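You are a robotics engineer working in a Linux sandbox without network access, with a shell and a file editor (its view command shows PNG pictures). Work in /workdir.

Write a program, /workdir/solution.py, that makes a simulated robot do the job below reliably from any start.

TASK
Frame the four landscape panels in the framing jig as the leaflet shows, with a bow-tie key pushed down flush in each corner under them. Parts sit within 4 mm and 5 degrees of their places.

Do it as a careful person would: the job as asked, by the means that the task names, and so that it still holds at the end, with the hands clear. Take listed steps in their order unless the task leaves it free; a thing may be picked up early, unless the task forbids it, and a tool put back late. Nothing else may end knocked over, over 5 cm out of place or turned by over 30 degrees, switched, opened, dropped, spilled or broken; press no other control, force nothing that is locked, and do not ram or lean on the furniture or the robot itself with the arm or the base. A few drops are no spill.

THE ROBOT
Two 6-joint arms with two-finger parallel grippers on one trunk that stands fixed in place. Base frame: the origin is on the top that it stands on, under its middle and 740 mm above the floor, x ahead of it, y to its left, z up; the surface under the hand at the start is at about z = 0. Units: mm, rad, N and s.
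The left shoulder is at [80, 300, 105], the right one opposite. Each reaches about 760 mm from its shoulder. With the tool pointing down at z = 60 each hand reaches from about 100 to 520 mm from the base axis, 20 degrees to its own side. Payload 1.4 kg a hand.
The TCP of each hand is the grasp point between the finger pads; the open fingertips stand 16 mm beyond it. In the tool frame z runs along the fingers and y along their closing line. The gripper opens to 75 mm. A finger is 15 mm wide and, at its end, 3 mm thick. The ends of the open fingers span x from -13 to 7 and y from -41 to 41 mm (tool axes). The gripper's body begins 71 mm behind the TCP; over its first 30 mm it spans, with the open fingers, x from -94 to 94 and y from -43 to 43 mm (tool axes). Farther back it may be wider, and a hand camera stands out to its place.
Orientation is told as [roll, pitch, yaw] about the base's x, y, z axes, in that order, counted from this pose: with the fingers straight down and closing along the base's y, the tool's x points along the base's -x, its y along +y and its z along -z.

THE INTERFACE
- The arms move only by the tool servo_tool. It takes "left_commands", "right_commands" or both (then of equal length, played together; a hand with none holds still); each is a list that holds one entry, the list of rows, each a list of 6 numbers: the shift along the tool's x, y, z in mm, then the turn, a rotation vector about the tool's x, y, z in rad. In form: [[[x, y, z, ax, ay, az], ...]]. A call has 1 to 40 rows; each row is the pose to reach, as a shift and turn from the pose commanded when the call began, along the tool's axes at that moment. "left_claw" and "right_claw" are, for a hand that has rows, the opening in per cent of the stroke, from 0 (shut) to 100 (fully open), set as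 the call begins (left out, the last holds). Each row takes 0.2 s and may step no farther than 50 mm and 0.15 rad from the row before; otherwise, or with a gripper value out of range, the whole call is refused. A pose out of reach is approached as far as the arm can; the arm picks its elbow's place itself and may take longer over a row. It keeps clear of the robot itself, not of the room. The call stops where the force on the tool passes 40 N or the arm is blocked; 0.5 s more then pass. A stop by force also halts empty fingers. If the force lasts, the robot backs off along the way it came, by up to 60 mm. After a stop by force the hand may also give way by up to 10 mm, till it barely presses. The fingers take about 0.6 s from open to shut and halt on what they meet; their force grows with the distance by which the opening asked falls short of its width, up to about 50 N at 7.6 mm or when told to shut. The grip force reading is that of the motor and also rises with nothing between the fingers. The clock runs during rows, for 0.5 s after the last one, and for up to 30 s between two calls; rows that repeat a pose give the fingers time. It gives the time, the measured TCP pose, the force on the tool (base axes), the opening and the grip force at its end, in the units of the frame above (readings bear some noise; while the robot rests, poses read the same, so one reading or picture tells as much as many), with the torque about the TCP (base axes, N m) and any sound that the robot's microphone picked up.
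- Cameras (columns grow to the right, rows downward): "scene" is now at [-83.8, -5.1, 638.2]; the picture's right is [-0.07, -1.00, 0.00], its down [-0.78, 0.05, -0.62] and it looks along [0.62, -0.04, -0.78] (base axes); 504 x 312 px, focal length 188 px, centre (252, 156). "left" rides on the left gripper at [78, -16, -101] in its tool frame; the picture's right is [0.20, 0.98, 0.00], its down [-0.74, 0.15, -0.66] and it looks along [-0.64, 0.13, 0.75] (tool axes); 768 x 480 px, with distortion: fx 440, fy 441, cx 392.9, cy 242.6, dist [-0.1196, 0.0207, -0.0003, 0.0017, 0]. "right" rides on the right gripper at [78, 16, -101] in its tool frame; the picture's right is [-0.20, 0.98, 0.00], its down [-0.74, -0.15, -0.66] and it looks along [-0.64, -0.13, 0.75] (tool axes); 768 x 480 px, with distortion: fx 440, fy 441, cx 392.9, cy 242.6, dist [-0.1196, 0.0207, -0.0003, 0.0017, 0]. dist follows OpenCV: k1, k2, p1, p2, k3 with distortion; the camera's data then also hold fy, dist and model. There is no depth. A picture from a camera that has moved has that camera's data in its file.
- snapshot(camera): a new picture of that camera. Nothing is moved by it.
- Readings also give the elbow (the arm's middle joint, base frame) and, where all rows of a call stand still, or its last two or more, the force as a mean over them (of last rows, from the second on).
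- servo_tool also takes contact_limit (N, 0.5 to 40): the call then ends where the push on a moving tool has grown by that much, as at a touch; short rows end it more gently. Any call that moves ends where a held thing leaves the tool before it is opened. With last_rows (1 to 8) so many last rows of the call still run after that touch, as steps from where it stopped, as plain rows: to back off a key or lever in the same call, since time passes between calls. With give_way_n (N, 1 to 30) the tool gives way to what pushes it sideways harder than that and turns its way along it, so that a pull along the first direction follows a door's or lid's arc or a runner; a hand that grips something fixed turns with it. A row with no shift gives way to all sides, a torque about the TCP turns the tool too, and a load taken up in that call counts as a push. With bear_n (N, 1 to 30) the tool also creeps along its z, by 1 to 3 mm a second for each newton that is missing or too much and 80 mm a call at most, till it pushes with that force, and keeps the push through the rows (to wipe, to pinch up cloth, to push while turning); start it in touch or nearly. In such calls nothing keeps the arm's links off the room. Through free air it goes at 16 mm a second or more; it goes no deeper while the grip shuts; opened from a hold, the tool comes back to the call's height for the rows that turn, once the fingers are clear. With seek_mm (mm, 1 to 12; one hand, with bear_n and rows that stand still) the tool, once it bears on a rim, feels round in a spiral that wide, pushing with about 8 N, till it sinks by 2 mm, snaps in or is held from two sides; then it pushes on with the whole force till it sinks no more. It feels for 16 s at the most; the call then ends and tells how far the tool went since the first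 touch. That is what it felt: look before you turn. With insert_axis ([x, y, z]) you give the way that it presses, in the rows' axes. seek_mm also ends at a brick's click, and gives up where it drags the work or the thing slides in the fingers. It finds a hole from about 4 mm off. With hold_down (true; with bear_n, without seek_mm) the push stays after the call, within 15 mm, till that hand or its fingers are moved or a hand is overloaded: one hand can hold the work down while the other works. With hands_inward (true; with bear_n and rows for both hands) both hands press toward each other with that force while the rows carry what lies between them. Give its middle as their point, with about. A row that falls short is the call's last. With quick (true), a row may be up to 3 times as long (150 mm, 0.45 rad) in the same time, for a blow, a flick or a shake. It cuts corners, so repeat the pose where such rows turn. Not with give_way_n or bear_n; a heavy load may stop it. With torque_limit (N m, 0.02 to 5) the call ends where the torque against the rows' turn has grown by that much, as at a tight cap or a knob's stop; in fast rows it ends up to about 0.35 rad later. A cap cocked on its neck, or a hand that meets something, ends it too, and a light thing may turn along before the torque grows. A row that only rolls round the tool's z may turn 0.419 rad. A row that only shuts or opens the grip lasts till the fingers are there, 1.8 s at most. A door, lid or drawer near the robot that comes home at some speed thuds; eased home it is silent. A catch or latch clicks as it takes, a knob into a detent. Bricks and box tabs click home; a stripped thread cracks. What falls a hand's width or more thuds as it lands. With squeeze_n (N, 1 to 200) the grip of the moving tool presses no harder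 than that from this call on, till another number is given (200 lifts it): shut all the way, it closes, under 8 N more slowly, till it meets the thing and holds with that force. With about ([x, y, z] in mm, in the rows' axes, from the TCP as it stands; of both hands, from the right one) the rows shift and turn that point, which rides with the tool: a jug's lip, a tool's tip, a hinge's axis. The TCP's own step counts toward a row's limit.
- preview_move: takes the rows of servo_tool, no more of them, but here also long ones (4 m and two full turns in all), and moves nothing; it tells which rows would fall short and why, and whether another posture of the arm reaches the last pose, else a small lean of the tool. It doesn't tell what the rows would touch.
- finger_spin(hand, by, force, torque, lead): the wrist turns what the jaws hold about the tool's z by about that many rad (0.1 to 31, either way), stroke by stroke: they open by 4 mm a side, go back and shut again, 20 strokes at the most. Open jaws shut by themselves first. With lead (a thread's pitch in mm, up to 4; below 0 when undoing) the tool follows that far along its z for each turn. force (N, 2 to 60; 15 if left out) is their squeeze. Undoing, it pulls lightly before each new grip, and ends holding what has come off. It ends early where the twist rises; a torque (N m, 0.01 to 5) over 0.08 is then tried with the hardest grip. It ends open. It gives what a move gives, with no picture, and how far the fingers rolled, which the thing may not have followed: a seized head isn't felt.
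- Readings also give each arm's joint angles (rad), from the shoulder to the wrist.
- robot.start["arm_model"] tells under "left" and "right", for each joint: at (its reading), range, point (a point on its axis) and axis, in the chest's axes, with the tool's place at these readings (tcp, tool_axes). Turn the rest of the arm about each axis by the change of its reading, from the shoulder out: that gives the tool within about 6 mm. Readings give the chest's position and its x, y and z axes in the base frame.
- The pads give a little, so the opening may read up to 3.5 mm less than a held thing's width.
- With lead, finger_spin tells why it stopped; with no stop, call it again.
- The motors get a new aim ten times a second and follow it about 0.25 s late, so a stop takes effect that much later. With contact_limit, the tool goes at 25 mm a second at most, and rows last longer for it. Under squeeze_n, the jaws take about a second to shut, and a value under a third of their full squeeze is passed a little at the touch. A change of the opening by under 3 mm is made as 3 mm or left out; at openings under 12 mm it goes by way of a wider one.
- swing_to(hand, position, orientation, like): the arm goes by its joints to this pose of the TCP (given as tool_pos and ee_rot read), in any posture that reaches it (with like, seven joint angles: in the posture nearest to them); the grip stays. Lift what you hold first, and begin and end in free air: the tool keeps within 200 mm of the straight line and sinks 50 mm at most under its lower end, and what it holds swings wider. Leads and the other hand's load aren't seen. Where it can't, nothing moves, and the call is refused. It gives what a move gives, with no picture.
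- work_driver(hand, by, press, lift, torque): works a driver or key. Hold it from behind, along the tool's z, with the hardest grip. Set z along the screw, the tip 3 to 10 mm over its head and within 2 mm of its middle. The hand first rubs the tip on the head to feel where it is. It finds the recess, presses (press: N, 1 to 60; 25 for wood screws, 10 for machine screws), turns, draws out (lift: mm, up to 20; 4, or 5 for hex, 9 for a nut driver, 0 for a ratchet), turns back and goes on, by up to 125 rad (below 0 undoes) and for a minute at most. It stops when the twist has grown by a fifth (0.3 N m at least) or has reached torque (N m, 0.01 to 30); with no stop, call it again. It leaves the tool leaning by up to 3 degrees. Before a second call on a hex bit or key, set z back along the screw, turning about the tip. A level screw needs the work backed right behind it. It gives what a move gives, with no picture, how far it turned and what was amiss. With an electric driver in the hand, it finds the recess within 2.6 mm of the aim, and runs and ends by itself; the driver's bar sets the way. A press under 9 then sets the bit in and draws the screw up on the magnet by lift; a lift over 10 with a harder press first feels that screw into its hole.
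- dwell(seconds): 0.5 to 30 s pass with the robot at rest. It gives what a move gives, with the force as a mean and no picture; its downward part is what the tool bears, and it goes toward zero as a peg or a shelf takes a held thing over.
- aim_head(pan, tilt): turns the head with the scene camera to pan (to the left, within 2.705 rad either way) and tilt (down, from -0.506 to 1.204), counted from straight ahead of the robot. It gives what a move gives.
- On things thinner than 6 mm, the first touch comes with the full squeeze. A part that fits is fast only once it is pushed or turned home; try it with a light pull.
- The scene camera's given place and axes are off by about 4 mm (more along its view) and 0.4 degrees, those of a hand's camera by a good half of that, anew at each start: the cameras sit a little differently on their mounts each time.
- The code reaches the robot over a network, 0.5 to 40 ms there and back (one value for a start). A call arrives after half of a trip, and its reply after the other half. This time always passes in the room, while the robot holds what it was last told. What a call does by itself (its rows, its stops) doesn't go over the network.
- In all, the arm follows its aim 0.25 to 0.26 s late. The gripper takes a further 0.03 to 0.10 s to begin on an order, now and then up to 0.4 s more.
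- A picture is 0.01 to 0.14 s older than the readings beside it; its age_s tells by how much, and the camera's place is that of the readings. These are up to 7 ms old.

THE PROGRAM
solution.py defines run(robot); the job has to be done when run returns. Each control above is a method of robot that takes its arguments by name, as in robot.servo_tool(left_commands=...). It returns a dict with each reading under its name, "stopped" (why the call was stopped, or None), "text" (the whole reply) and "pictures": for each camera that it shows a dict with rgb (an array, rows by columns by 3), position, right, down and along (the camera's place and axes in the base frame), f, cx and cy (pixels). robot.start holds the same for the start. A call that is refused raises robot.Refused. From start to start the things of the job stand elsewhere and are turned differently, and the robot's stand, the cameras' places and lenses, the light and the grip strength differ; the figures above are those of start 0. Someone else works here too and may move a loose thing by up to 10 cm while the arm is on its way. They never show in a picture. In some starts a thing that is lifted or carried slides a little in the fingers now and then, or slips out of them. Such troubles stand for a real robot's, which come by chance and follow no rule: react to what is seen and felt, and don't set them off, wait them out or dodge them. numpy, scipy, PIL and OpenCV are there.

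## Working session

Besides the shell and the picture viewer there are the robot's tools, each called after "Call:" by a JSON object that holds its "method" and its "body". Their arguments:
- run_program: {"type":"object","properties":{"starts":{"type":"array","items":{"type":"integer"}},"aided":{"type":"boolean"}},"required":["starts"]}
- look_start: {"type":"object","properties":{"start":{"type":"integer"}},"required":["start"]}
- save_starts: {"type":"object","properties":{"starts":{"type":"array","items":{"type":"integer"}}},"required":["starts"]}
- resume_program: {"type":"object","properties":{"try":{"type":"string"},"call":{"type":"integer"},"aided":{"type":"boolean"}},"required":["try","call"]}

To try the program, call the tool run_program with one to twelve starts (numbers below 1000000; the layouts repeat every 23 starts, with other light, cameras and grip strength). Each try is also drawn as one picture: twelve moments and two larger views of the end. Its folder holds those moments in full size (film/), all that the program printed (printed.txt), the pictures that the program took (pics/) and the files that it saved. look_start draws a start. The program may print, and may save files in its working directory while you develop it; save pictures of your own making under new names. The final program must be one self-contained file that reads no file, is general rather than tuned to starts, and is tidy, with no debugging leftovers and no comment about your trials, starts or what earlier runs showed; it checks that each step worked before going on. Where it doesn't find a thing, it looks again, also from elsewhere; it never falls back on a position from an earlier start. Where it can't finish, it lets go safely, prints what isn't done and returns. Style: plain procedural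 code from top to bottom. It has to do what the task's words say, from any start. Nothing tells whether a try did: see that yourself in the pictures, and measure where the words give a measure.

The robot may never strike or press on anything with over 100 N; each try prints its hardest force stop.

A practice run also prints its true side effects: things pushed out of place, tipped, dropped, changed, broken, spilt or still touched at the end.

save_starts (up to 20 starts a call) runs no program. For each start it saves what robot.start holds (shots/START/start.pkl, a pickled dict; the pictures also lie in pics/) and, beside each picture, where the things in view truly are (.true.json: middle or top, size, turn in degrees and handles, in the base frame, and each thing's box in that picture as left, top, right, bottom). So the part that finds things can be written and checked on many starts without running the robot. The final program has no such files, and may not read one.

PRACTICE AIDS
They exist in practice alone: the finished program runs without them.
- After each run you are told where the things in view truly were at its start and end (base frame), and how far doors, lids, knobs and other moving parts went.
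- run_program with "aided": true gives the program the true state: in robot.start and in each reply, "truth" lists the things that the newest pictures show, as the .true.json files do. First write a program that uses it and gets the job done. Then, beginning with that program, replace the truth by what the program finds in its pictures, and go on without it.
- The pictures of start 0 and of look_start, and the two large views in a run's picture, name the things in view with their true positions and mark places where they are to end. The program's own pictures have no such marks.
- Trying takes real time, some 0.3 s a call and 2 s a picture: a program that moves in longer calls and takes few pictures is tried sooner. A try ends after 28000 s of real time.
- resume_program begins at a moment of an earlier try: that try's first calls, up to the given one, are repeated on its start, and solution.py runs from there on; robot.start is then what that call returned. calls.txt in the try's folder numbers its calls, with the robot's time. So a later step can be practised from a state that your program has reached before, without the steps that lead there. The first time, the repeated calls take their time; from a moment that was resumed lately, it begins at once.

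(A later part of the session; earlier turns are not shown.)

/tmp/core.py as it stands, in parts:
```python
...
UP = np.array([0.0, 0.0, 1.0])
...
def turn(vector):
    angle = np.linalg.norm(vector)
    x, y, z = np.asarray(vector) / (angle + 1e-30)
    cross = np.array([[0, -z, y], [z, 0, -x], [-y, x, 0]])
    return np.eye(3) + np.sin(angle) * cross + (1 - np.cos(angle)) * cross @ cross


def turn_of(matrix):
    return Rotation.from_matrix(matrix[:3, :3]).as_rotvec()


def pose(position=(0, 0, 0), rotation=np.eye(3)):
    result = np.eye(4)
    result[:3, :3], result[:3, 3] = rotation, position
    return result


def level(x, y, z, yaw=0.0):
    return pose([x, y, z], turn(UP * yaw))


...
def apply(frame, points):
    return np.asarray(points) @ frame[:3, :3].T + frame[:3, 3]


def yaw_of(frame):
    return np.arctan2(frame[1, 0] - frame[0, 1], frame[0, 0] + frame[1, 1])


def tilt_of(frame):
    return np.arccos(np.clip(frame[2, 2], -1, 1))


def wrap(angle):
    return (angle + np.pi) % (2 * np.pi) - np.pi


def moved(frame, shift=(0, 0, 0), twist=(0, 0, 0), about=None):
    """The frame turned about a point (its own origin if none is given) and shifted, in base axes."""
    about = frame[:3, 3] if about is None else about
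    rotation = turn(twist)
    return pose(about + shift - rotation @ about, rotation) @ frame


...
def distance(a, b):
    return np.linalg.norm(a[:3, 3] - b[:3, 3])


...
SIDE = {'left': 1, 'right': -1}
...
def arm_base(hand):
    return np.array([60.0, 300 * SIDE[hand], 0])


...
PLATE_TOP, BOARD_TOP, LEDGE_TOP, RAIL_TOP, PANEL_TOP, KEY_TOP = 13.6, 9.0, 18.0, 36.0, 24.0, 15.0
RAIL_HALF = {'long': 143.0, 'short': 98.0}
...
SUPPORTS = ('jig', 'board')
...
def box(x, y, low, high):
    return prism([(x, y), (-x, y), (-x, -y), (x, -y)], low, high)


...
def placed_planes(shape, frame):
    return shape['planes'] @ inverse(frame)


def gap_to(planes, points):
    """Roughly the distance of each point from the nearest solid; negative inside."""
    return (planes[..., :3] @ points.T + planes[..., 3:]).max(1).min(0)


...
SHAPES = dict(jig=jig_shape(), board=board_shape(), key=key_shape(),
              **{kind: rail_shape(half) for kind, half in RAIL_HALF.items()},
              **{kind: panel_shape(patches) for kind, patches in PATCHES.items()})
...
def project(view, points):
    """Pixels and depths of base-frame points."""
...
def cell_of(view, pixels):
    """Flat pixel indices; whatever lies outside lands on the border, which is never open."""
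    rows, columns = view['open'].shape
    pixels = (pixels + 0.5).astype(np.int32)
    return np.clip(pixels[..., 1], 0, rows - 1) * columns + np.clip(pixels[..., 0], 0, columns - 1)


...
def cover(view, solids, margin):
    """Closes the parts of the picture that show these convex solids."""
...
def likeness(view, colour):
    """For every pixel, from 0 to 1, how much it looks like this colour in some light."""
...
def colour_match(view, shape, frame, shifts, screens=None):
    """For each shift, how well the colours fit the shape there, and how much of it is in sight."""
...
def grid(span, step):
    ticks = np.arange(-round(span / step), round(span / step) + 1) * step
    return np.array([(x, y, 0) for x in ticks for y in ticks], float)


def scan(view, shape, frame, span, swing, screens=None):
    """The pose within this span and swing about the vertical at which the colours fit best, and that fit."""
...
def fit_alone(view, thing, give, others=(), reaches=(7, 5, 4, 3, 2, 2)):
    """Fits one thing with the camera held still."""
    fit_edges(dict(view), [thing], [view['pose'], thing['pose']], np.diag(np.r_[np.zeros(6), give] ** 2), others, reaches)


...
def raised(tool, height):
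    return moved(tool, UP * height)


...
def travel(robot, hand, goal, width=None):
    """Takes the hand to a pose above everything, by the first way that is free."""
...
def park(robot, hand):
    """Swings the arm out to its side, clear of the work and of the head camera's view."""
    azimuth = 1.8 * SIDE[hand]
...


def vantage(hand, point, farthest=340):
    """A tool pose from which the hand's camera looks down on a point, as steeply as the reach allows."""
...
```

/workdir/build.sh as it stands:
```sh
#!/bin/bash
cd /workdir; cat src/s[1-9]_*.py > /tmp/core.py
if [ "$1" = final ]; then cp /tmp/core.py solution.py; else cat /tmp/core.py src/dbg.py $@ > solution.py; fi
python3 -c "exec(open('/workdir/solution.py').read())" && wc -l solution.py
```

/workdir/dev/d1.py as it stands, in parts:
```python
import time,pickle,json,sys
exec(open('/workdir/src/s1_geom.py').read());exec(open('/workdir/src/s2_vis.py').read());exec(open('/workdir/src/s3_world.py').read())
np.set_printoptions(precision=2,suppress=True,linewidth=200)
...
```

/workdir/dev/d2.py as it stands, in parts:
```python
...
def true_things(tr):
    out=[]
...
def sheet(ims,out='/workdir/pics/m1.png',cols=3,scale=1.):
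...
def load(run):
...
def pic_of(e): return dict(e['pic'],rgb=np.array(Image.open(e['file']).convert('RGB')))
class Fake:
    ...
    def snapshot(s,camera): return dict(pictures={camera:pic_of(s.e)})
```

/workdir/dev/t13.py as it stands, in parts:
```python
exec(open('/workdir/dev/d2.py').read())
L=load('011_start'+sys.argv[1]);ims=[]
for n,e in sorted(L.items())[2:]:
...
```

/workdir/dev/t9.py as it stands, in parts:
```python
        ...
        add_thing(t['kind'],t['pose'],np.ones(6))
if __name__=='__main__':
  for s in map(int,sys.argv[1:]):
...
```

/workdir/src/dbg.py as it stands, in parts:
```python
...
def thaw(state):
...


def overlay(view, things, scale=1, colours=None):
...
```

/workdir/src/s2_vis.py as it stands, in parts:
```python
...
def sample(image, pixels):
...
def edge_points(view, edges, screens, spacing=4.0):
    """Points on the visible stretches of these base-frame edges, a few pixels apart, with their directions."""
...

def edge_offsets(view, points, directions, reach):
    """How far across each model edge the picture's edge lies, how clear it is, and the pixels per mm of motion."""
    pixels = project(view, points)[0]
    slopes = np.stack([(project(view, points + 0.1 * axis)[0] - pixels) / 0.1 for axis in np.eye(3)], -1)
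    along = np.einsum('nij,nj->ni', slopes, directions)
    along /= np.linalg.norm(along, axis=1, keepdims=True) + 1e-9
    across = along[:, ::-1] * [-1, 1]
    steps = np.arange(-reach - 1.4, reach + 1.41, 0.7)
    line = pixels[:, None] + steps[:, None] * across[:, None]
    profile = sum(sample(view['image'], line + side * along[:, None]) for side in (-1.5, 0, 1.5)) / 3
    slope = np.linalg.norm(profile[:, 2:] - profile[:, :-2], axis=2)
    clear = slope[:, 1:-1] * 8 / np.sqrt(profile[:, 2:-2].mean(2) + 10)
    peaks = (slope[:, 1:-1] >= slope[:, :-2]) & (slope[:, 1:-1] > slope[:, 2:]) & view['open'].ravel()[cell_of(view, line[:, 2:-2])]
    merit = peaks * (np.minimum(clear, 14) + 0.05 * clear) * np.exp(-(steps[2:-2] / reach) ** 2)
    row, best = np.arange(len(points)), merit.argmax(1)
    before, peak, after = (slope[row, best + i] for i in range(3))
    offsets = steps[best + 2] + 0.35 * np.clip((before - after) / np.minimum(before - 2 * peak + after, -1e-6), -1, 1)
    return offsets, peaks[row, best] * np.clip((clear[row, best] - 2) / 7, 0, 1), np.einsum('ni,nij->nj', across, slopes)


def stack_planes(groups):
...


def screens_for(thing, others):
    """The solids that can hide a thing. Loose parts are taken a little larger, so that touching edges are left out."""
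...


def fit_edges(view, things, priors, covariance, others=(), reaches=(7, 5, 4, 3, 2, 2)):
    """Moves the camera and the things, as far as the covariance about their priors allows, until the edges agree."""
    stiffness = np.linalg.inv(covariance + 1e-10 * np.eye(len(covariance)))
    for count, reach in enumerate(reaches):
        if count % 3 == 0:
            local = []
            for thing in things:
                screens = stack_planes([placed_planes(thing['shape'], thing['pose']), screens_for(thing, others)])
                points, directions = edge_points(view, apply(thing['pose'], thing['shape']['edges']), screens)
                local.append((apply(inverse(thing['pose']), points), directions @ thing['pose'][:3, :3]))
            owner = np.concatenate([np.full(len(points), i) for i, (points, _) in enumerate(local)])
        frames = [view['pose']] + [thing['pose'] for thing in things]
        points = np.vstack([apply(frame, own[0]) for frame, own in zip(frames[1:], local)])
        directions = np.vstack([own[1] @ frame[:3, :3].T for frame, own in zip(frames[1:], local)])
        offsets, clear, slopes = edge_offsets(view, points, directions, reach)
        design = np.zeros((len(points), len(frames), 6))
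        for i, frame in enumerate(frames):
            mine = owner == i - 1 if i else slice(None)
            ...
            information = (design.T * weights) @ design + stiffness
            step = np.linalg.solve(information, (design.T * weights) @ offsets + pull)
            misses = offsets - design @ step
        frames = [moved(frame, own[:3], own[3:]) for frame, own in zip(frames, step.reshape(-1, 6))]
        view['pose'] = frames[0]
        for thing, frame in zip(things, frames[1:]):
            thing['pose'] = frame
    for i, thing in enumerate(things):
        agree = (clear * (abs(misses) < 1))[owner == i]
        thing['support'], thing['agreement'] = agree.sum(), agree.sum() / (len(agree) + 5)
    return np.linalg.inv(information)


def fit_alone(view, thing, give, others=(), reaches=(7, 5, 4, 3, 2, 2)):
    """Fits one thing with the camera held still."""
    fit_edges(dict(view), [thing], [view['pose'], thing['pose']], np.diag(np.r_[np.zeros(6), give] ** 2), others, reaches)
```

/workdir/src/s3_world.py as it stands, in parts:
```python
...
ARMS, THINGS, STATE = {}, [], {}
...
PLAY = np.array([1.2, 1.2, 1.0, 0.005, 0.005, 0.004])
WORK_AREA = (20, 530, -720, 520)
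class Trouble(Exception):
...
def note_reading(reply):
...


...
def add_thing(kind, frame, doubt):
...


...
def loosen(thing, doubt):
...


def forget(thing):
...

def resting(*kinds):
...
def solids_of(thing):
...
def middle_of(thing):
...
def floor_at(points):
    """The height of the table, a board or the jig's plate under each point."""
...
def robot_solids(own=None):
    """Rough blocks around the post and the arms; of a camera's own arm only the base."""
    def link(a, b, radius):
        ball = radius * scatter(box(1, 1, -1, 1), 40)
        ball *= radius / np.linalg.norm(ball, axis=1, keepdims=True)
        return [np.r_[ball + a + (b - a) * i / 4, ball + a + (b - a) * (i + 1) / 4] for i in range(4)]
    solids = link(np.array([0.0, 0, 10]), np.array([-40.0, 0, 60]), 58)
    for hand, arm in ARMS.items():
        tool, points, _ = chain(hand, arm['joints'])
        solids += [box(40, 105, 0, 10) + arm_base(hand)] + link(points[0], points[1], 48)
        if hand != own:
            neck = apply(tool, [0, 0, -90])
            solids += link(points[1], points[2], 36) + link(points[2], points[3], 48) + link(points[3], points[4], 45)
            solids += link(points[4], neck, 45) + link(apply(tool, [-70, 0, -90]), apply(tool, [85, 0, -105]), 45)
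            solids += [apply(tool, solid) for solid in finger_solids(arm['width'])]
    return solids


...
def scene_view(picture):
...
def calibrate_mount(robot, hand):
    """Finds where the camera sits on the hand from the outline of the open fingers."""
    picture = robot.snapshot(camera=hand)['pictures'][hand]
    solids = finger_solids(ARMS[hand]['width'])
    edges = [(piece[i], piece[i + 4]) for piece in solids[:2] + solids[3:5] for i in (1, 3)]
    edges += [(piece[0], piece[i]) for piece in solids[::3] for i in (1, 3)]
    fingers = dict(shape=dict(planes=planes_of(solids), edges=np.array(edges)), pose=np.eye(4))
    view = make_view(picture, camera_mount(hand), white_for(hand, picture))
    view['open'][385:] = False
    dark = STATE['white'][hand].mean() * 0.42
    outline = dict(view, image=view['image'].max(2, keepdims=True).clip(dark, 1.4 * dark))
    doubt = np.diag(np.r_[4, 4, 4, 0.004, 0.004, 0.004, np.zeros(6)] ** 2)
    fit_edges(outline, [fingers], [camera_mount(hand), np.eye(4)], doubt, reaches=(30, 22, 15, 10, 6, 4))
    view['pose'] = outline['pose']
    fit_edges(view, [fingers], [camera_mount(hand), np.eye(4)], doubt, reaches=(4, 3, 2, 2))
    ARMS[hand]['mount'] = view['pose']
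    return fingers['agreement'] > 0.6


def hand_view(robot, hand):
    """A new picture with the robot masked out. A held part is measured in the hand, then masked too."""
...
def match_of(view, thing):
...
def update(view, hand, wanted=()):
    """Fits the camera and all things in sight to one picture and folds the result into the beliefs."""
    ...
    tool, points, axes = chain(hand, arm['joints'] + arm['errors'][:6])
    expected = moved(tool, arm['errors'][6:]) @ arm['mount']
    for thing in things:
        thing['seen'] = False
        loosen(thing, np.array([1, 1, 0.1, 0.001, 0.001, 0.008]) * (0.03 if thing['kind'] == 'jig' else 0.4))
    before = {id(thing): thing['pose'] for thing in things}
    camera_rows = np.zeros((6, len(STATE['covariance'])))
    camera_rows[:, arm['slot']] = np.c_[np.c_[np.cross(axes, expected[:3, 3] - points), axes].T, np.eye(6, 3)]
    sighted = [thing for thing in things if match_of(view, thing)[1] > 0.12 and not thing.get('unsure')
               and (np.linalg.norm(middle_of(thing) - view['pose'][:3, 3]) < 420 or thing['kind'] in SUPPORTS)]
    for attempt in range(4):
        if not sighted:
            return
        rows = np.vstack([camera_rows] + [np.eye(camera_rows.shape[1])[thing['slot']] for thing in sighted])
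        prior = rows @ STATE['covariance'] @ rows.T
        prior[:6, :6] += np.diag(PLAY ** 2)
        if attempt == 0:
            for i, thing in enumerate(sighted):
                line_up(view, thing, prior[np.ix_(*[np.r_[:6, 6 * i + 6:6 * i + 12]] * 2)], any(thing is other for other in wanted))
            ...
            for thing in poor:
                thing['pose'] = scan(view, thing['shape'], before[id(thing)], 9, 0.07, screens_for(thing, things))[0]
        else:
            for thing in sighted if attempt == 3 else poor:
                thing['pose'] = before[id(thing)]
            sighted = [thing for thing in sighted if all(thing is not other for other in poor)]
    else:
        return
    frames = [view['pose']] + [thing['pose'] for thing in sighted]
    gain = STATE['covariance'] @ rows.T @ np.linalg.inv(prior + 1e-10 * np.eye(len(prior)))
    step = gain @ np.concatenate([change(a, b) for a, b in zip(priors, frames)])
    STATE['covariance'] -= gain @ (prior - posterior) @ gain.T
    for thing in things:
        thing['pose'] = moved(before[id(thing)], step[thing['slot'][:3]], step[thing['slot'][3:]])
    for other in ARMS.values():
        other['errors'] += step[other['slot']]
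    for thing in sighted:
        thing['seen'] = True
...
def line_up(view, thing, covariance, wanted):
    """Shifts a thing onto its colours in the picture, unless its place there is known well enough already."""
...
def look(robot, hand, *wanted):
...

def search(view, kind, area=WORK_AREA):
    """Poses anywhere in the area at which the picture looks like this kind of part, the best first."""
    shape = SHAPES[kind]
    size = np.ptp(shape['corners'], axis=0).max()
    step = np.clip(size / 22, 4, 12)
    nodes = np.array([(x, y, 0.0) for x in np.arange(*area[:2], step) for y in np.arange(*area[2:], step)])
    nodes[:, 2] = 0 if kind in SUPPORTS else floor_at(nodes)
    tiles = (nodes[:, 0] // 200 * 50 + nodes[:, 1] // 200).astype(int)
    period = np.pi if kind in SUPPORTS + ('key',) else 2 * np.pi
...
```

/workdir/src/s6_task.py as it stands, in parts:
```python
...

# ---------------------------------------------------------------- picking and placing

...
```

View /workdir/pics/m1.png

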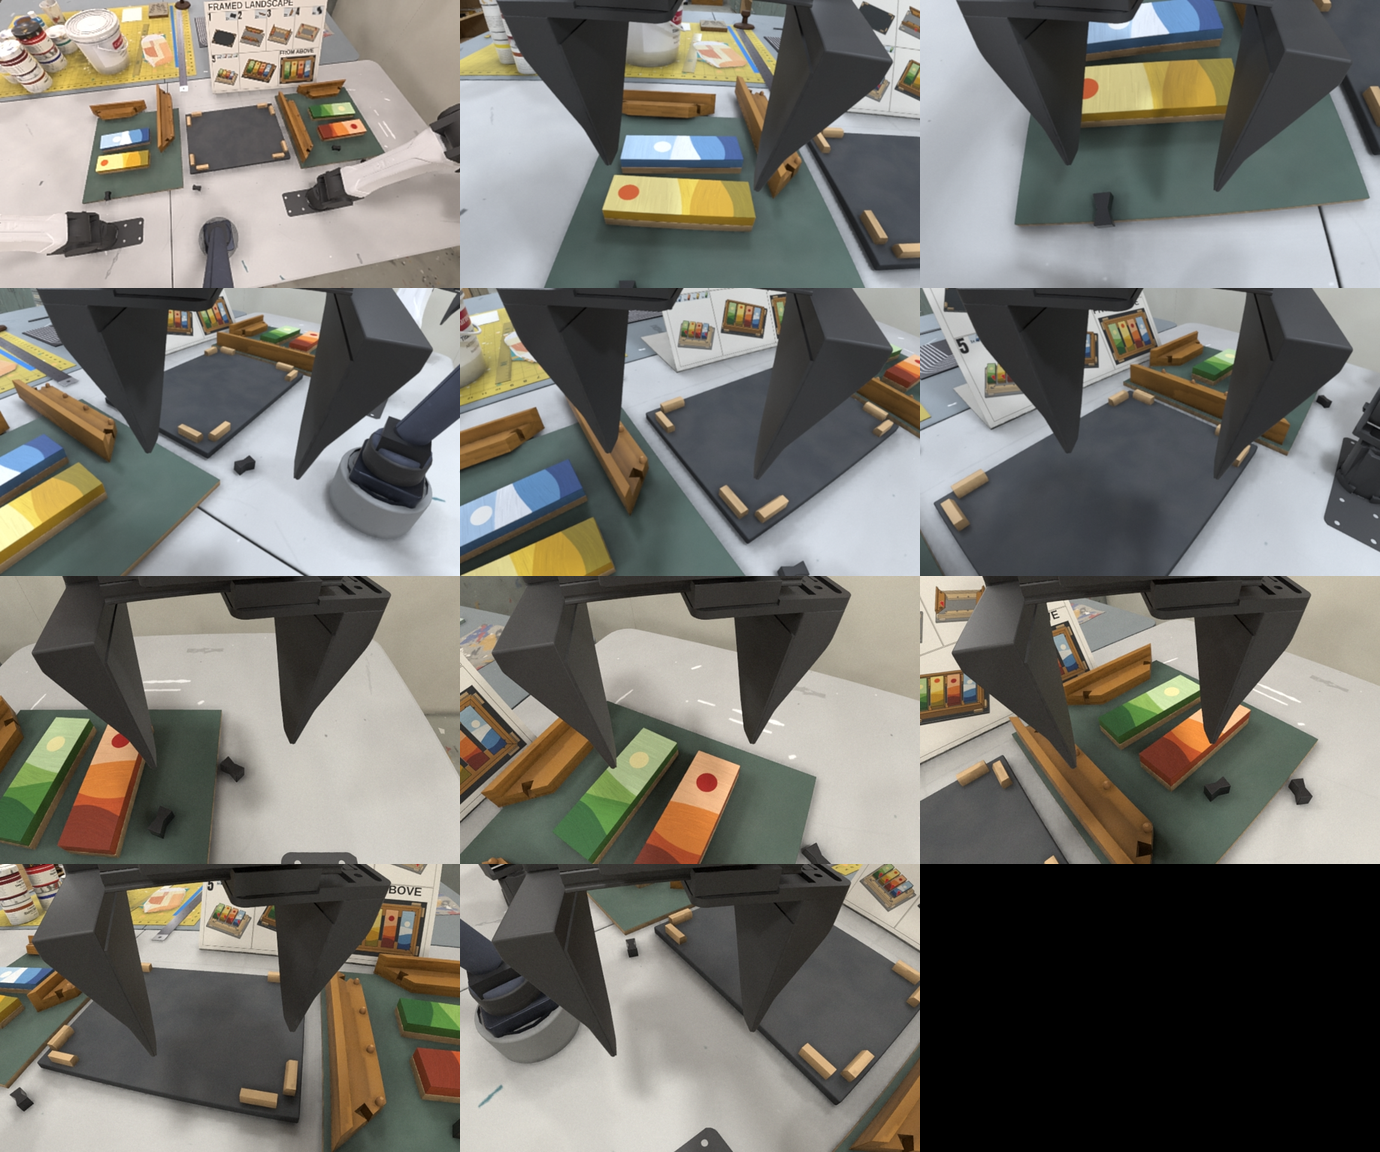

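```bash
cd /workdir && python3 - <<'E'
s=open('src/s3_world.py').read()
i=s.index("def search(view, kind")
s=s[:i].rstrip()+'\n'
s=s.replace("solids = link(np.array([0.0, 0, 10]), np.array([-40.0, 0, 60]), 58)",
 "solids = link(np.array([0.0, 0, 10]), np.array([-10.0, 0, 60]), 60) + link(np.array([-10.0, 0, 60]), np.array([-110.0, 0, 330]), 42)")
s=s.replace("solids += [box(40, 105, 0, 10) + arm_base(hand)] + link(points[0], points[1], 48)","solids += [box(46, 110, 0, 12) + arm_base(hand)] + link(points[0], points[1], 54)")
s=s.replace(" and not thing.get('unsure')","")
open('src/s3_world.py','w').write(s)
t=open('src/s6_task.py').read()
t=t[t.index("# ---------------------------------------------------------------- picking and placing"):]
open('src/s7_task.py','w').write('\n\n'+t)
E
rm src/s6_task.py; cat > src/s6_find.py <<'E'


# ---------------------------------------------------------------- finding the parts

COUNTS = dict(jig=1, yellow=1, blue=1, green=1, orange=1, long=2, short=2, board=2, key=4)
LEAST_MERIT = dict(jig=0.15, board=0.12, key=0.3)
LOOKOUTS = [('left', (330, 260)), ('left', (200, 270)), ('left', (180, 60)), ('left', (330, 60)), ('left', (310, -150)),
            ('right', (120, -540)), ('right', (330, -570)), ('right', (330, -420)), ('right', (130, -90)), ('right', (310, -150))]


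def missing(kind):
    return COUNTS[kind] - sum(thing['kind'] == kind for thing in THINGS)


def search(view, kind, farthest):
    """Level poses anywhere in the work area at which the picture has the colours of this kind of part."""
    shape = SHAPES[kind]
    size = np.ptp(shape['corners'], axis=0).max()
    step = np.clip(size / 22, 4, 12)
    nodes = np.array([(x, y, 0.0) for x in np.arange(*WORK_AREA[:2], step) for y in np.arange(*WORK_AREA[2:], step)])
    nodes = nodes[np.linalg.norm(nodes - view['pose'][:3, 3], axis=1) < farthest]
    if kind not in SUPPORTS:
        nodes[:, 2] = floor_at(nodes) if resting('board') else BOARD_TOP
    tiles = (nodes[:, 0] // 200 * 50 + nodes[:, 1] // 200).astype(int)
    period = np.pi if kind in SUPPORTS + ('key',) else 2 * np.pi
    spacing = period / np.ceil(period / min(0.8, 3 * step / size))
    probes, found = np.linspace(0, len(shape['inside']) - 1, 16).astype(int), []
    for yaw in np.arange(0, period - 1e-6, spacing):
        cells = cell_of(view, project(view, (apply(level(0, 0, 0, yaw), shape['inside'][probes]) + nodes[:, None]).astype(np.float32))[0])
        alike = np.stack([likeness(view, shape['colours'][tint])[cells[:, i]] for i, tint in enumerate(shape['inside_tint'][probes])], 1)
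        seen = view['open'].ravel()[cells]
        likely = (alike * seen).sum(1) / (seen.sum(1) + 3) > 0.27
        for tile in np.unique(tiles[likely]):
            shifts = nodes[likely & (tiles == tile)]
            middle = shifts.mean(0)
            match, share = colour_match(view, shape, level(*middle, yaw), shifts - middle)
            merit = match * np.sqrt(np.minimum(share + 0.3, 1))
            found += [(merit[i], level(*shifts[i], yaw)) for i in np.argsort(-merit)[:40 if kind == 'key' else 2]]
    tried = []
    for merit, frame in sorted(found, key=lambda entry: -entry[0]):
        if len(tried) < 7 and merit > 0.1 and not any(
                distance(frame, other) < max(size / 5, 20) and (kind == 'key' or abs(wrap(yaw_of(frame) - yaw_of(other))) < 0.6) for other in tried):
            tried.append(frame)
    return [scan(view, shape, frame, 1.5 * step, spacing)[0] for frame in tried]


def leaning(kind, frame, rotation):
    """The part turned about its middle, with its lowest corner on the floor there."""
    corners = SHAPES[kind]['corners']
    middle = apply(frame, [0, 0, corners[:, 2].max() / 2])
    frame = moved(frame, twist=turn_of(frame[:3, :3] @ rotation @ frame[:3, :3].T), about=middle)
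    corners = apply(frame, corners)
    return raised(frame, (floor_at(corners) - corners[:, 2]).min(initial=99, where=corners[:, 2] < corners[:, 2].min() + 1))


def examine(view, kind, frame, closely):
    """The part as it best fits the picture about this pose; seen closely, it may also lean or lie on its side."""
    shape, trials = SHAPES[kind], [(0, frame)]
    if closely and kind == 'key':
        trials = [(lean, leaning(kind, frame, turn(UP * yaw) @ turn(twist)))
                  for lean, twist, turns in ((0, [0, 0, 0], 12), (0, [np.pi / 2, 0, 0], 12), (1, [0.7, 0, 0], 24), (1, [0, 0.7, 0], 24))
                  for yaw in np.arange(turns) * np.pi / 12]
    elif closely and kind in RAIL_HALF:
        trials += [(1, leaning(kind, frame, turn(twist))) for twist in ([0.3, 0, 0], [-0.3, 0, 0], [0.15, 0, 0], [-0.15, 0, 0], [0, 0.07, 0], [0, -0.07, 0])]
    shifts, ranked, results = grid(4, 2), [], []
    for lean, trial in trials:
        match = colour_match(view, shape, trial, shifts)[0]
        ranked.append((match.max() - 0.03 * lean, lean, moved(trial, shifts[match.argmax()])))
    for _, lean, trial in sorted(ranked, key=lambda entry: -entry[0])[:8]:
        size = np.ptp(shape['corners'], axis=0)
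        give = np.r_[4, 4, 0.5 + 2 * lean, [(0.003, 3 / size[1])[lean]] * 2, max(4 / size.max(), 0.04)]
        thing = dict(kind=kind, shape=shape, pose=trial)
        fit_alone(view, thing, give, reaches=(6, 4, 3, 3, 2, 2) if closely else (3, 2, 2, 1.5))
        match, share = (value[0] for value in colour_match(view, shape, thing['pose'], np.zeros((1, 3))))
        results.append((match * np.sqrt(min(share + 0.3, 1)) * (0.4 + thing['agreement']) * (1 - 0.1 * lean), share, thing['pose']))
    return max(results, key=lambda entry: entry[0])


def upright(kind, frame):
    """A key is alike either way up; this is the pose with its top upward."""
    if kind == 'key' and frame[2, 2] < 0:
        return frame @ pose([0, 0, KEY_TOP], turn([np.pi, 0, 0]))
    return frame


def adopt(view, kind, closely):
    """Adds the parts of this kind that the picture shows and that are not known yet."""
    found = [examine(view, kind, frame, closely) for frame in search(view, kind, 480 if closely else 2000)]
    for merit, share, frame in sorted(found, key=lambda entry: -entry[0]):
        body = apply(frame, SHAPES[kind]['inside'])
        overlap = max([(gap_to(placed_planes(other['shape'], other['pose']), body) < 2).mean() for other in resting()
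                       if (other['kind'] == 'board') == (kind == 'board')] + [0])
        if missing(kind) > 0 and merit > LEAST_MERIT.get(kind, 0.33) and overlap < 0.25 and share > (0.6 if closely else 0.2):
            tilt = 0.0005 if kind in SUPPORTS else 0.2 if kind == 'key' and tilt_of(frame) > 0.1 else 0.04
            spread = 4 if closely else 8
            thing = add_thing(kind, upright(kind, frame), [spread, spread, 0.05 if kind in SUPPORTS else 2.5, tilt, tilt, 0.1 if kind == 'key' else 0.04])
            thing.update(merit=merit, seen=closely)
            if kind != 'board':
                cover(view, solids_of(thing), 1)


def take_stock(view, closely):
    """Adds whatever the picture shows of the parts that are not known."""
    view = dict(view)
    for thing in resting():
        if thing['kind'] != 'board':
            cover(view, solids_of(thing)[thing['kind'] == 'jig' and not missing('board'):], 1)
    for kind in COUNTS:
        if missing(kind) and (kind not in SUPPORTS if closely else kind != 'key'):
            adopt(view, kind, closely)


def survey(robot, pan=-0.17, tilt=1.02):
    """Finds the larger parts with the head camera."""
    for hand in SIDE:
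        if not ARMS[hand]['parked']:
            park(robot, hand)
    note_reading(robot.aim_head(pan=pan, tilt=tilt))
    take_stock(scene_view(robot.snapshot(camera='scene')['pictures']['scene']), False)


def review(view):
    """Forgets the parts that should show in this picture and do not, and finds those that are not known."""
    for thing in resting():
        near = np.linalg.norm(middle_of(thing) - view['pose'][:3, 3]) < 400
        if thing['kind'] not in SUPPORTS and not thing['seen'] and not thing['placed'] and near and match_of(view, thing)[1] > 0.7:
            forget(thing)
    take_stock(view, True)


def inspect(robot, hand, point):
    travel(robot, hand, vantage(hand, point), 75)
    review(look(robot, hand))
E
./build.sh; cat > dev/t14.py <<'E'
exec(open('/workdir/dev/d2.py').read())
def truth_all(L):
    seen={}
    for e in L.values():
        for t in true_things(e['truth'] or []): seen[(t['kind'],)+tuple(t['pose'][:2,3].round())]=t
    return list(seen.values())
def report(tr):
    out=[]
    for t in THINGS:
        c=[u for u in tr if u['kind']==t['kind']];u=min(c,key=lambda u:np.linalg.norm(middle_of(u)-middle_of(t)))
        d=middle_of(t)-middle_of(u);per=180 if t['kind'] in('key','jig') else 90 if t['kind']=='board' else 360
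        y=(np.degrees(np.arctan2(t['pose'][1,0],t['pose'][0,0])-yaw_of(u['pose']))+(0 if t['kind'] in ('key','jig','board') else 90 if t['kind'] not in RAIL_HALF else 90)+per/2)%per-per/2
        y=(np.degrees(yaw_of(t['pose'])-yaw_of(u['pose']))+per/2)%per-per/2
        ti=np.degrees(tilt_of(t['pose']));n=np.linalg.norm(d)
        out.append('%s%s%.0f/%.0f%s(%.2f)'%('!!' if n>15 or abs(y)>10 else '',t['kind'][:2],n,y,'t%.0f:%.0f'%(ti,u['tilt']) if max(ti,u['tilt'])>3 else '',t.get('merit',0)))
    return ' '.join(out)+' MISSING '+' '.join(k for k in COUNTS for _ in range(missing(k)))
def replay(run,verbose=False,stop=99):
    L=load(run);tr=truth_all(L);ns=sorted(L);thaw(L[ns[2]]['state']);t0=time.time();ims=[]
    v=scene_view(pic_of(L[ns[2]]));take_stock(v,False);print(run,'scene %.1fs'%(time.time()-t0),report(tr));ims.append(np.array(Image.fromarray(overlay(v,THINGS,2)).resize((768,480))))
    for n in ns[3:3+stop]:
        e=L[n]
        for h in SIDE: ARMS[h].update({k:e['state'][1][h][k] for k in('joints','width')},local=np.eye(4))
        v=hand_view(Fake(e),e['camera']);update(v,e['camera']);a=[id(t) for t in THINGS];k0=list(THINGS);review(v)
        ch=['-'+t['kind'] for t in k0 if all(t is not u for u in THINGS)]+['+%s%.2f'%(t['kind'],t['merit']) for t in THINGS if id(t) not in a]
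        if verbose: print(' ',n,' '.join('%s%.2f'%(t['kind'][:2],t.get('agreement',0)) for t in THINGS if t['seen']),ch)
        ims.append(overlay(v,THINGS)[::-1,::-1])
    if stop: print('   hand %.1fs'%(time.time()-t0),report(tr))
    return ims
if __name__=='__main__':
    for s in sys.argv[2:]:
        ims=replay('011_start'+s,sys.argv[1]=='v',0 if sys.argv[1]=='s' else 99)
    sheet(ims,cols=3,scale=.6)
E
python3 dev/t14.py s 23 30 32 35 36 33 44 26 34 41
```

```text
1528 solution.py
011_start23 scene 8.0s ji4/-0(0.71) ye4/-0(0.84) bl5/-1(0.82) gr7/-1(0.89) or11/-2(0.88) lo5/0(0.98) lo3/-1(0.59) sh5/-1(0.89) sh7/1(0.87) bo3/-1(0.51) bo6/8(0.24) MISSING key key key key
011_start30 scene 8.1s ji7/0(0.66) ye5/-0(0.96) bl5/-0(1.02) gr9/0(0.92) or9/-0(0.91) lo8/-0(0.96) lo5/-0(0.72) sh6/0(0.94) sh10/-0(0.89) bo3/-0(0.58) bo5/-0(0.53) MISSING key key key key
011_start32 scene 8.0s ji6/-0(0.55) ye8/0(0.88) bl8/-1(0.96) gr13/-1(0.92) or13/-1(0.98) lo12/0(0.96) lo9/0(0.73) sh14/0(0.82) sh3/0t0:7(0.68) bo6/-0(0.60) bo15/0(0.44) MISSING key key key key
011_start35 scene 8.1s ji5/-0(0.66) ye9/1(0.87) bl10/-0(0.97) gr4/-1(0.86) or3/-0(0.91) lo6/-0(0.91) lo6/-1(0.85) sh5/-1(0.81) sh5/0t0:19(0.68) bo8/0(0.49) bo2/1(0.44) MISSING key key key key
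011_start36 scene 8.3s ji10/-0(0.48) !!ye19/-1(0.85) !!bl21/-2(0.96) gr6/-1(0.77) or5/-1(0.80) lo12/0(0.84) lo14/1(0.62) sh7/-2(0.77) !!sh20/-0(0.76) !!bo17/-0(0.45) bo15/1(0.27) MISSING key key key key
011_start33 scene 8.9s ji10/-0(0.64) ye9/0(0.94) bl10/-0(1.00) gr8/-0(0.85) or10/-1(0.98) lo9/-0(0.92) lo9/0(0.70) sh8/-1(0.86) sh9/-4t0:11(0.69) bo11/0(0.54) bo8/0(0.49) MISSING key key key key
011_start44 scene 8.6s ji6/0(0.66) ye3/0(0.89) bl4/-0(0.97) gr6/1(0.93) or6/-0(0.96) lo4/-0(0.99) lo2/0(0.72) sh6/-1(0.83) sh10/-6t0:7(0.77) bo5/0(0.45) bo11/7(0.24) MISSING key key key key
011_start26 scene 7.8s ji8/0(0.62) ye9/0(0.92) bl7/-0(1.02) gr10/1(0.91) or10/-0(0.95) lo9/0(0.94) lo6/1(0.78) sh6/1(0.88) sh12/-1(0.81) bo5/0(0.57) bo11/1(0.42) MISSING key key key key
011_start34 scene 6.5s ji2/0(0.72) ye6/-1(0.89) bl4/-1(0.88) gr4/-1(0.85) or3/-0(0.91) lo4/-1(0.91) lo2/-0(0.66) sh5/-1(0.82) sh5/-1(0.79) bo2/-1(0.56) bo4/-0(0.34) MISSING key key key key
011_start41 scene 7.2s ji4/0(0.72) ye4/0(0.93) bl4/-0(0.98) gr5/-1(0.83) or4/1(0.80) lo8/1(0.91) lo4/0(0.76) sh3/-1(0.86) sh3/-0(0.80) bo3/0(0.59) bo6/1(0.49) MISSING key key key key
```

```bash
cd /workdir && export OMP_NUM_THREADS=1; (python3 dev/t14.py q 23 30 32 33 44 > /tmp/a.txt 2>&1 &  python3 dev/t14.py q 26 34 41 35 36 > /tmp/b.txt 2>&1; wait); grep -hv scene /tmp/a.txt /tmp/b.txt
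```

```text
   hand 12.8s ji2/-1(0.71) ye8/-1(0.84) bl6/-1(0.82) gr1/-0(0.89) or3/-1(0.88) lo3/0(0.98) lo4/-1(0.59) sh5/-1(0.89) sh1/0(0.87) bo4/-0(0.51) bo2/-0(0.24) ke8/3t46:44(0.59) ke4/0(0.54) ke2/-0(0.66) ke4/-1(0.60) MISSING 
   hand 16.1s ji9/2(0.66) ye9/0(0.96) bl10/0(1.02) gr8/1(0.92) or6/1(0.91) lo6/1(0.96) lo11/0(0.72) sh10/1(0.94) sh9/1(0.89) bo9/-0(0.58) bo6/1(0.53) ke9/-1(0.67) ke5/2(0.71) !!ke8/21t44:42(0.36) ke15/0(0.70) MISSING 
   hand 15.4s ji9/-0(0.55) ye11/-0(0.88) bl12/-0(0.96) gr10/-1(0.92) or8/-0(0.98) lo12/-0(0.96) lo11/-0(0.73) sh7/0(0.82) sh3/0t0:7(0.68) bo11/-0(0.60) bo9/-0(0.44) !!ke16/-1(0.49) ke9/0(0.74) ke8/1(0.71) ke12/3(0.70) MISSING 
   hand 17.1s ji3/0(0.64) ye5/0(0.94) bl5/0(1.00) gr10/1(0.85) or9/0(0.98) lo4/1(0.92) lo4/0(0.70) sh10/0(0.86) sh9/-4t0:11(0.69) bo8/1(0.54) bo5/0(0.49) ke2/1(0.59) ke2/1(0.75) ke9/0(0.66) ke13/1(0.64) MISSING 
   hand 16.8s ji1/1(0.66) ye4/1(0.89) bl5/1(0.97) gr7/1(0.93) or7/1(0.96) lo4/1(0.99) lo6/1(0.72) sh7/1(0.83) sh6/-0t8:7(0.77) bo5/1(0.45) bo6/1(0.24) ke5/1(0.63) ke10/-1(0.65) ke8/1(0.65) ke5/1(0.60) MISSING 
   hand 11.9s ji4/1(0.62) ye10/0(0.92) bl10/0(1.02) gr9/0(0.91) or8/0(0.95) lo7/1(0.94) !!lo19/0(0.78) sh11/1(0.88) sh9/1(0.81) bo10/1(0.57) bo7/1(0.42) ke2/-1t90:180(0.59) ke6/1(0.64) !!ke112/72t90:0(0.42) !!ke299/-64(0.42) MISSING 
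   hand 14.2s ji1/0(0.72) ye3/-1(0.89) bl3/0(0.88) gr4/-1(0.85) or2/-0(0.91) lo3/-1(0.91) lo2/-0(0.66) sh4/-1(0.82) sh4/-1(0.79) bo2/-1(0.56) bo5/-0(0.34) ke9/1(0.48) ke3/0(0.48) !!ke19/-1(0.74) ke5/1(0.67) MISSING 
   hand 15.3s ji4/0(0.72) ye4/0(0.93) bl4/0(0.98) gr3/-0(0.83) or6/1t4:0(0.80) lo3/2(0.91) lo4/0(0.76) sh4/-0(0.86) sh5/1(0.80) !!bo15/0(0.59) bo3/1(0.49) ke8/-0(0.54) ke4/-0(0.37) ke13/1(0.65) ke3/-0(0.61) MISSING 
   hand 16.3s ji1/-0(0.66) ye2/0(0.87) bl2/-0(0.97) gr3/-0(0.86) or3/-0(0.91) lo3/-0(0.91) lo1/-1(0.85) sh2/-0(0.81) sh5/0t0:19(0.68) bo1/0(0.49) bo1/-0(0.44) ke11/1(0.50) ke2/-0(0.57) ke3/-0(0.60) ke3/4t93:0(0.55) MISSING 
   hand 18.3s ji9/0(0.48) ye9/0(0.85) bl10/0(0.96) gr8/0(0.77) or7/0(0.80) lo11/0(0.84) lo9/-0(0.62) sh7/1(0.77) sh10/0(0.76) bo8/0(0.45) bo6/1(0.27) !!ke11/16t43:38(0.49) ke9/-0t91:0(0.60) !!ke111/14t39:0(0.48) ke6/1(0.61) MISSING 
```

```bash
cd /workdir && export OMP_NUM_THREADS=1; python3 dev/t14.py v 26
```

```text
011_start26 scene 7.7s ji8/0(0.62) ye9/0(0.92) bl7/-0(1.02) gr10/1(0.91) or10/-0(0.95) lo9/0(0.94) lo6/1(0.78) sh6/1(0.88) sh12/-1(0.81) bo5/0(0.57) bo11/1(0.42) MISSING key key key key
  8 ye0.96 bl0.94 lo0.70 sh0.89 bo0.88 ke0.00 ['+key0.59']
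  10 ye0.95 bo0.90 []
  12 ji0.67 ye0.94 bl0.93 lo0.48 bo0.90 ke0.00 ['+key0.64']
  14 ji0.60 ye0.94 bl0.95 lo0.64 sh0.94 ke0.70 ke0.00 ke0.00 ['+key0.42', '+key0.40']
  16 ji0.48 lo0.80 ke0.00 ['-key', '+key0.42']
  19 gr0.92 or0.95 bo0.82 []
  21 gr0.90 or0.91 lo0.54 sh0.91 bo0.83 []
  23 ji0.78 gr0.88 or0.95 lo0.92 bo0.89 []
  25 ji0.87 lo0.86 ke0.79 []
  27 ji0.84 ke0.82 []
   hand 15.4s ji4/1(0.62) ye10/0(0.92) bl10/0(1.02) gr9/0(0.91) or8/0(0.95) lo7/1(0.94) !!lo19/0(0.78) sh11/1(0.88) sh9/1(0.81) bo10/1(0.57) bo7/1(0.42) ke2/-1t90:180(0.59) ke6/1(0.64) !!ke112/72t90:0(0.42) !!ke299/-64(0.42) MISSING 
```

View /workdir/pics/m1.png

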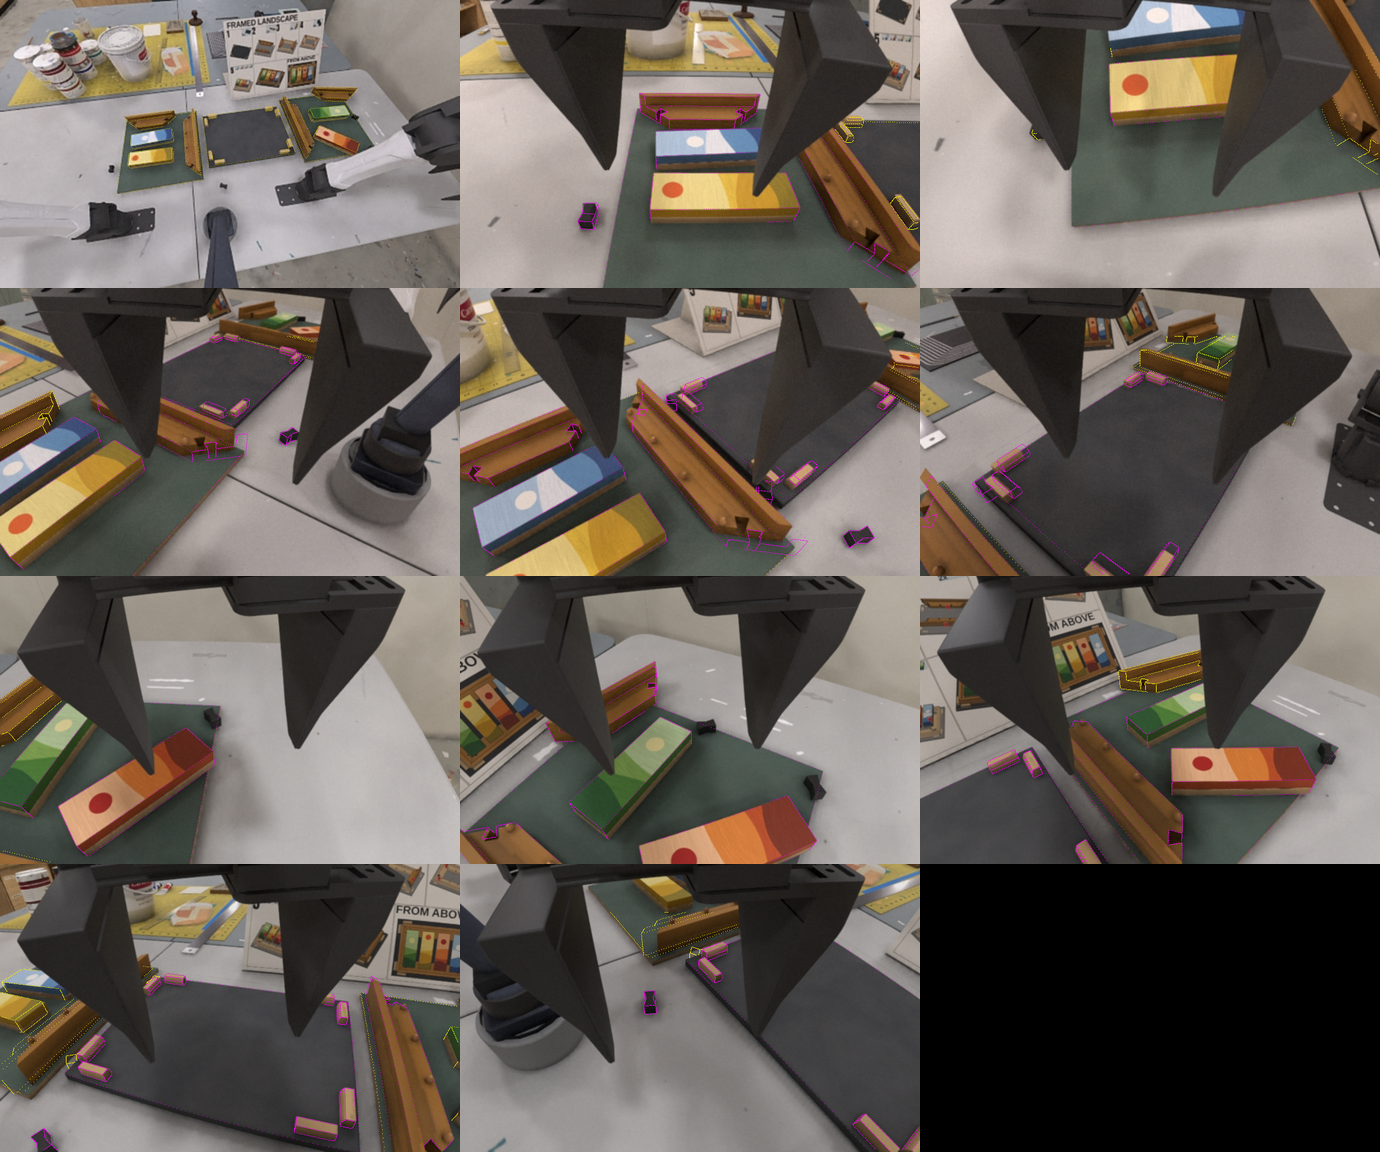

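```bash
cd /workdir && python3 - <<'E'
s=open('src/s2_vis.py').read()
old=s[s.index("def edge_offsets("):s.index("    steps = np.arange(-reach - 1.4")]
new='''def edge_frames(view, points, directions):
    """For points on edges: their pixels, the directions along and across, and the pixels moved across per mm."""
    pixels = project(view, points)[0]
    slopes = np.stack([(project(view, points + 0.1 * axis)[0] - pixels) / 0.1 for axis in np.eye(3)], -1)
    along = np.einsum('nij,nj->ni', slopes, directions)
    along /= np.linalg.norm(along, axis=1, keepdims=True) + 1e-9
    across = along[:, ::-1] * [-1, 1]
    return pixels, along, across, np.einsum('ni,nij->nj', across, slopes)


def edge_offsets(view, points, directions, reach):
    """How far across each model edge the picture's edge lies, how clear it is, and the pixels per mm of motion."""
    pixels, along, across, slopes = edge_frames(view, points, directions)
'''
s=s.replace(old,new).replace("np.clip((clear[row, best] - 2) / 7, 0, 1), np.einsum('ni,nij->nj', across, slopes)","np.clip((clear[row, best] - 2) / 7, 0, 1), slopes")
s=s.replace('''            local = []
            for thing in things:
                screens = stack_planes([placed_planes(thing['shape'], thing['pose']), screens_for(thing, others)])
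                points, directions = edge_points(view, apply(thing['pose'], thing['shape']['edges']), screens)
''','''            local = []
            for thing in things:
                points, directions = visible_edges(view, thing, others)
''')
s=s.replace('''def fit_edges(''','''def visible_edges(view, thing, others):
    screens = stack_planes([placed_planes(thing['shape'], thing['pose']), screens_for(thing, others)])
    return edge_points(view, apply(thing['pose'], thing['shape']['edges']), screens)


def fit_edges(''')
s=s.replace('''        agree = (clear * (abs(misses) < 1))[owner == i]
        thing['support'], thing['agreement'] = agree.sum(), agree.sum() / (len(agree) + 5)
''','''        agree, own = (clear * (abs(misses) < 1))[owner == i], slopes[owner == i]
        bearing = abs(own @ thing['pose'][:3, :2]) / (np.linalg.norm(own, axis=1, keepdims=True) + 1e-9)
        thing['support'], thing['agreement'] = agree.sum(), agree.sum() / (len(agree) + 5)
        thing['weakest'] = ((agree @ bearing + 2) / (bearing.sum(0) + 3)).min()
''')
s=s.replace('''def fit_alone(''','''def slip_of(view, thing, others, span):
    """The shift along the thing's own x and y at which it fits the picture clearly better; mostly there is none."""
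    points, directions = visible_edges(view, thing, others)
    _, along, across, slopes = edge_frames(view, points, directions)
    steps, slip = np.arange(-span, span + 0.1, 0.6), np.zeros(3)
    for axis in thing['pose'][:3, :2].T:
        bearing = abs(slopes @ axis) / (np.linalg.norm(slopes, axis=1) + 1e-9)
        keep, shifts = bearing > 0.2, steps[:, None] * axis + slip
        pixels = project(view, points[keep] + shifts[:, None])[0]
        sides = [sample(view['image'], pixels + side * way[keep]) for way in (across, along) for side in (1, -1)]
        contrast = np.linalg.norm(sides[0] - sides[1], axis=2) - np.linalg.norm(sides[2] - sides[3], axis=2)
        clear = np.clip((contrast * 6 / np.sqrt(sides[0].mean(2) + 10) - 2) / 9, 0, 1)
        weights = bearing[keep] * view['open'].ravel()[cell_of(view, pixels)]
        merit = (clear * weights).sum(1) / (weights.sum(1) + 6) - 0.03 * (steps / span) ** 2
        merit += colour_match(view, thing['shape'], thing['pose'], shifts, screens_for(thing, others))[0]
        if merit.max() > merit[abs(steps) < 1].max() + 0.08:
            slip = shifts[merit.argmax()]
    return slip


def fit_alone(''')
open('src/s2_vis.py','w').write(s)

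s=open('src/s3_world.py').read()
old=s[s.index("    for attempt in range(4):"):s.index("    frames = [view['pose']] + [thing['pose'] for thing in sighted]\n    gain")]
new='''    for attempt in range(5):
        if not sighted:
            return
        rows = np.vstack([camera_rows] + [np.eye(camera_rows.shape[1])[thing['slot']] for thing in sighted])
        prior = rows @ STATE['covariance'] @ rows.T
        prior[:6, :6] += np.diag(PLAY ** 2)
        if attempt == 0:
            for i, thing in enumerate(sighted):
                line_up(view, thing, prior[np.ix_(*[np.r_[:6, 6 * i + 6:6 * i + 12]] * 2)], any(thing is other for other in wanted))
        priors = [expected] + [before[id(thing)] for thing in sighted]
        posterior = fit_edges(view, sighted, priors, prior, things)
        slips = [slip_of(view, thing, things, 9 if thing['kind'] == 'key' else 24) if attempt < 2 and thing['weakest'] < 0.8
                 else np.zeros(3) for thing in sighted]
        for thing, slip in zip(sighted, slips):
            thing['pose'] = moved(thing['pose'], slip)
            loosen(thing, np.r_[slip, 0, 0, np.linalg.norm(slip) / 300] * (0.3 if thing['kind'] == 'jig' else 1))
        if np.any(slips):
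            continue
        poor = [thing for thing in sighted if min(thing['agreement'], thing['weakest']) < 0.42 or match_of(view, thing)[0] < 0.12]
        if not poor:
            break
        for thing in sighted if attempt == 4 else poor:
            thing['pose'] = before[id(thing)]
        sighted = [thing for thing in sighted if all(thing is not other for other in poor)]
    else:
        return
'''
open('src/s3_world.py','w').write(s.replace(old,new))
s=open('src/s6_find.py').read()
s=s.replace("spread = 4 if closely else 8","spread = 5 if closely else 15")
open('src/s6_find.py','w').write(s)
s=open('dev/t14.py').read()
s=s.replace("'%s%.2f'%(t['kind'][:2],t.get('agreement',0))","'%s%.2f/%.2f'%(t['kind'][:2],t.get('agreement',0),t.get('weakest',0))")
open('dev/t14.py','w').write(s)
E
./build.sh; export OMP_NUM_THREADS=1; (python3 dev/t14.py q 23 30 32 33 44 > /tmp/a.txt 2>&1 &  python3 dev/t14.py q 26 34 41 35 36 > /tmp/b.txt 2>&1; wait); grep -hv scene /tmp/a.txt /tmp/b.txt | sed -E 's/(ji|ye|bl|gr|or|lo|sh|bo)([^ ]*)\([0-9.]+\)/\1\2/g'
```

```text
1563 solution.py
   hand 18.8s ji3/-1 ye11/-1 bl8/-1 gr3/-0 or1/-1 lo7/-1 sh5/-1 sh3/0 bo7/-1 bo1/-0 ke9/4t46:44(0.59) ke7/-0(0.56) ke2/-0(0.66) ke1/-1(0.60) lo1/-0 MISSING 
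   hand 16.5s ji9/-1 ye8/-0 bl9/-0 gr7/-0 or7/-1 lo8/-1 lo7/-1 sh9/-0 sh5/-1 bo7/-1 bo7/-1 ke9/-0(0.62) ke12/1(0.53) ke7/-0(0.69) !!ke9/16t45:42(0.36) MISSING 
   hand 15.0s ji2/2 ye15/-1 !!bl15/-1 gr13/1 or12/1 lo8/2 lo12/-1 sh14/2 sh12/-1t8:7 bo13/0 bo11/2 !!ke19/-2(0.49) ke5/0(0.73) !!ke99/-36t90:0(0.43) !!ke16/3(0.72) MISSING 
   hand 15.1s ji2/1 ye5/1 bl5/1 gr6/0 or5/-0 lo3/1 lo4/1 sh6/0 sh9/-4t0:11 bo5/1 bo5/1 ke5/0(0.59) ke2/1(0.75) ke5/0(0.69) ke11/0(0.64) MISSING 
   hand 14.1s ji7/-0 ye8/-0 bl8/-0 gr7/-0 or7/-0 lo6/-1 lo7/-0 sh7/-0 sh8/-1t7:7 bo7/-0 bo5/-0 ke7/0(0.61) ke11/-0(0.59) !!ke17/1(0.61) !!ke16/0(0.62) MISSING 
   hand 18.1s ji5/1 ye5/0 bl6/1 gr8/0 or7/0 lo6/1 lo5/1 sh7/1 sh9/1 bo5/1 bo7/1 ke3/-2t90:180(0.59) ke3/2(0.65) ke12/1(0.66) !!ke16/-0(0.75) MISSING 
   hand 16.7s ji2/-0 ye3/-1 bl4/-0 gr3/-1 or3/-0 lo3/-1 lo2/-1 sh4/-1 sh4/-1 bo2/-1 bo4/-1 ke3/-0(0.48) ke9/1(0.45) ke14/1(0.75) ke3/-0(0.63) MISSING 
   hand 14.5s ji5/-0 ye3/-0 bl3/-0 gr4/-1 lo4/0 lo3/-0 sh3/-0 sh4/0 bo4/-0 bo5/0 ke3/-0(0.40) ke1/1(0.37) ke15/-0(0.66) ke5/-1(0.60) or5/0 MISSING 
   hand 14.1s ji2/-0 ye2/-0 bl2/-0 gr1/-1 or2/-1 lo2/-0 lo1/-1 sh2/-0 sh5/0t0:19 bo2/-0 bo2/-0 ke10/0(0.51) ke2/0(0.57) ke2/-1(0.61) ke2/-1(0.58) MISSING 
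   hand 14.5s ji7/0 ye11/0 bl12/0 gr7/-0 or8/-0 lo7/0 lo9/0 sh7/0 sh10/0 bo6/-0 bo8/0 ke13/4t28:38(0.51) ke9/-3t97:0(0.58) !!ke117/33t43:0(0.43) MISSING key
```

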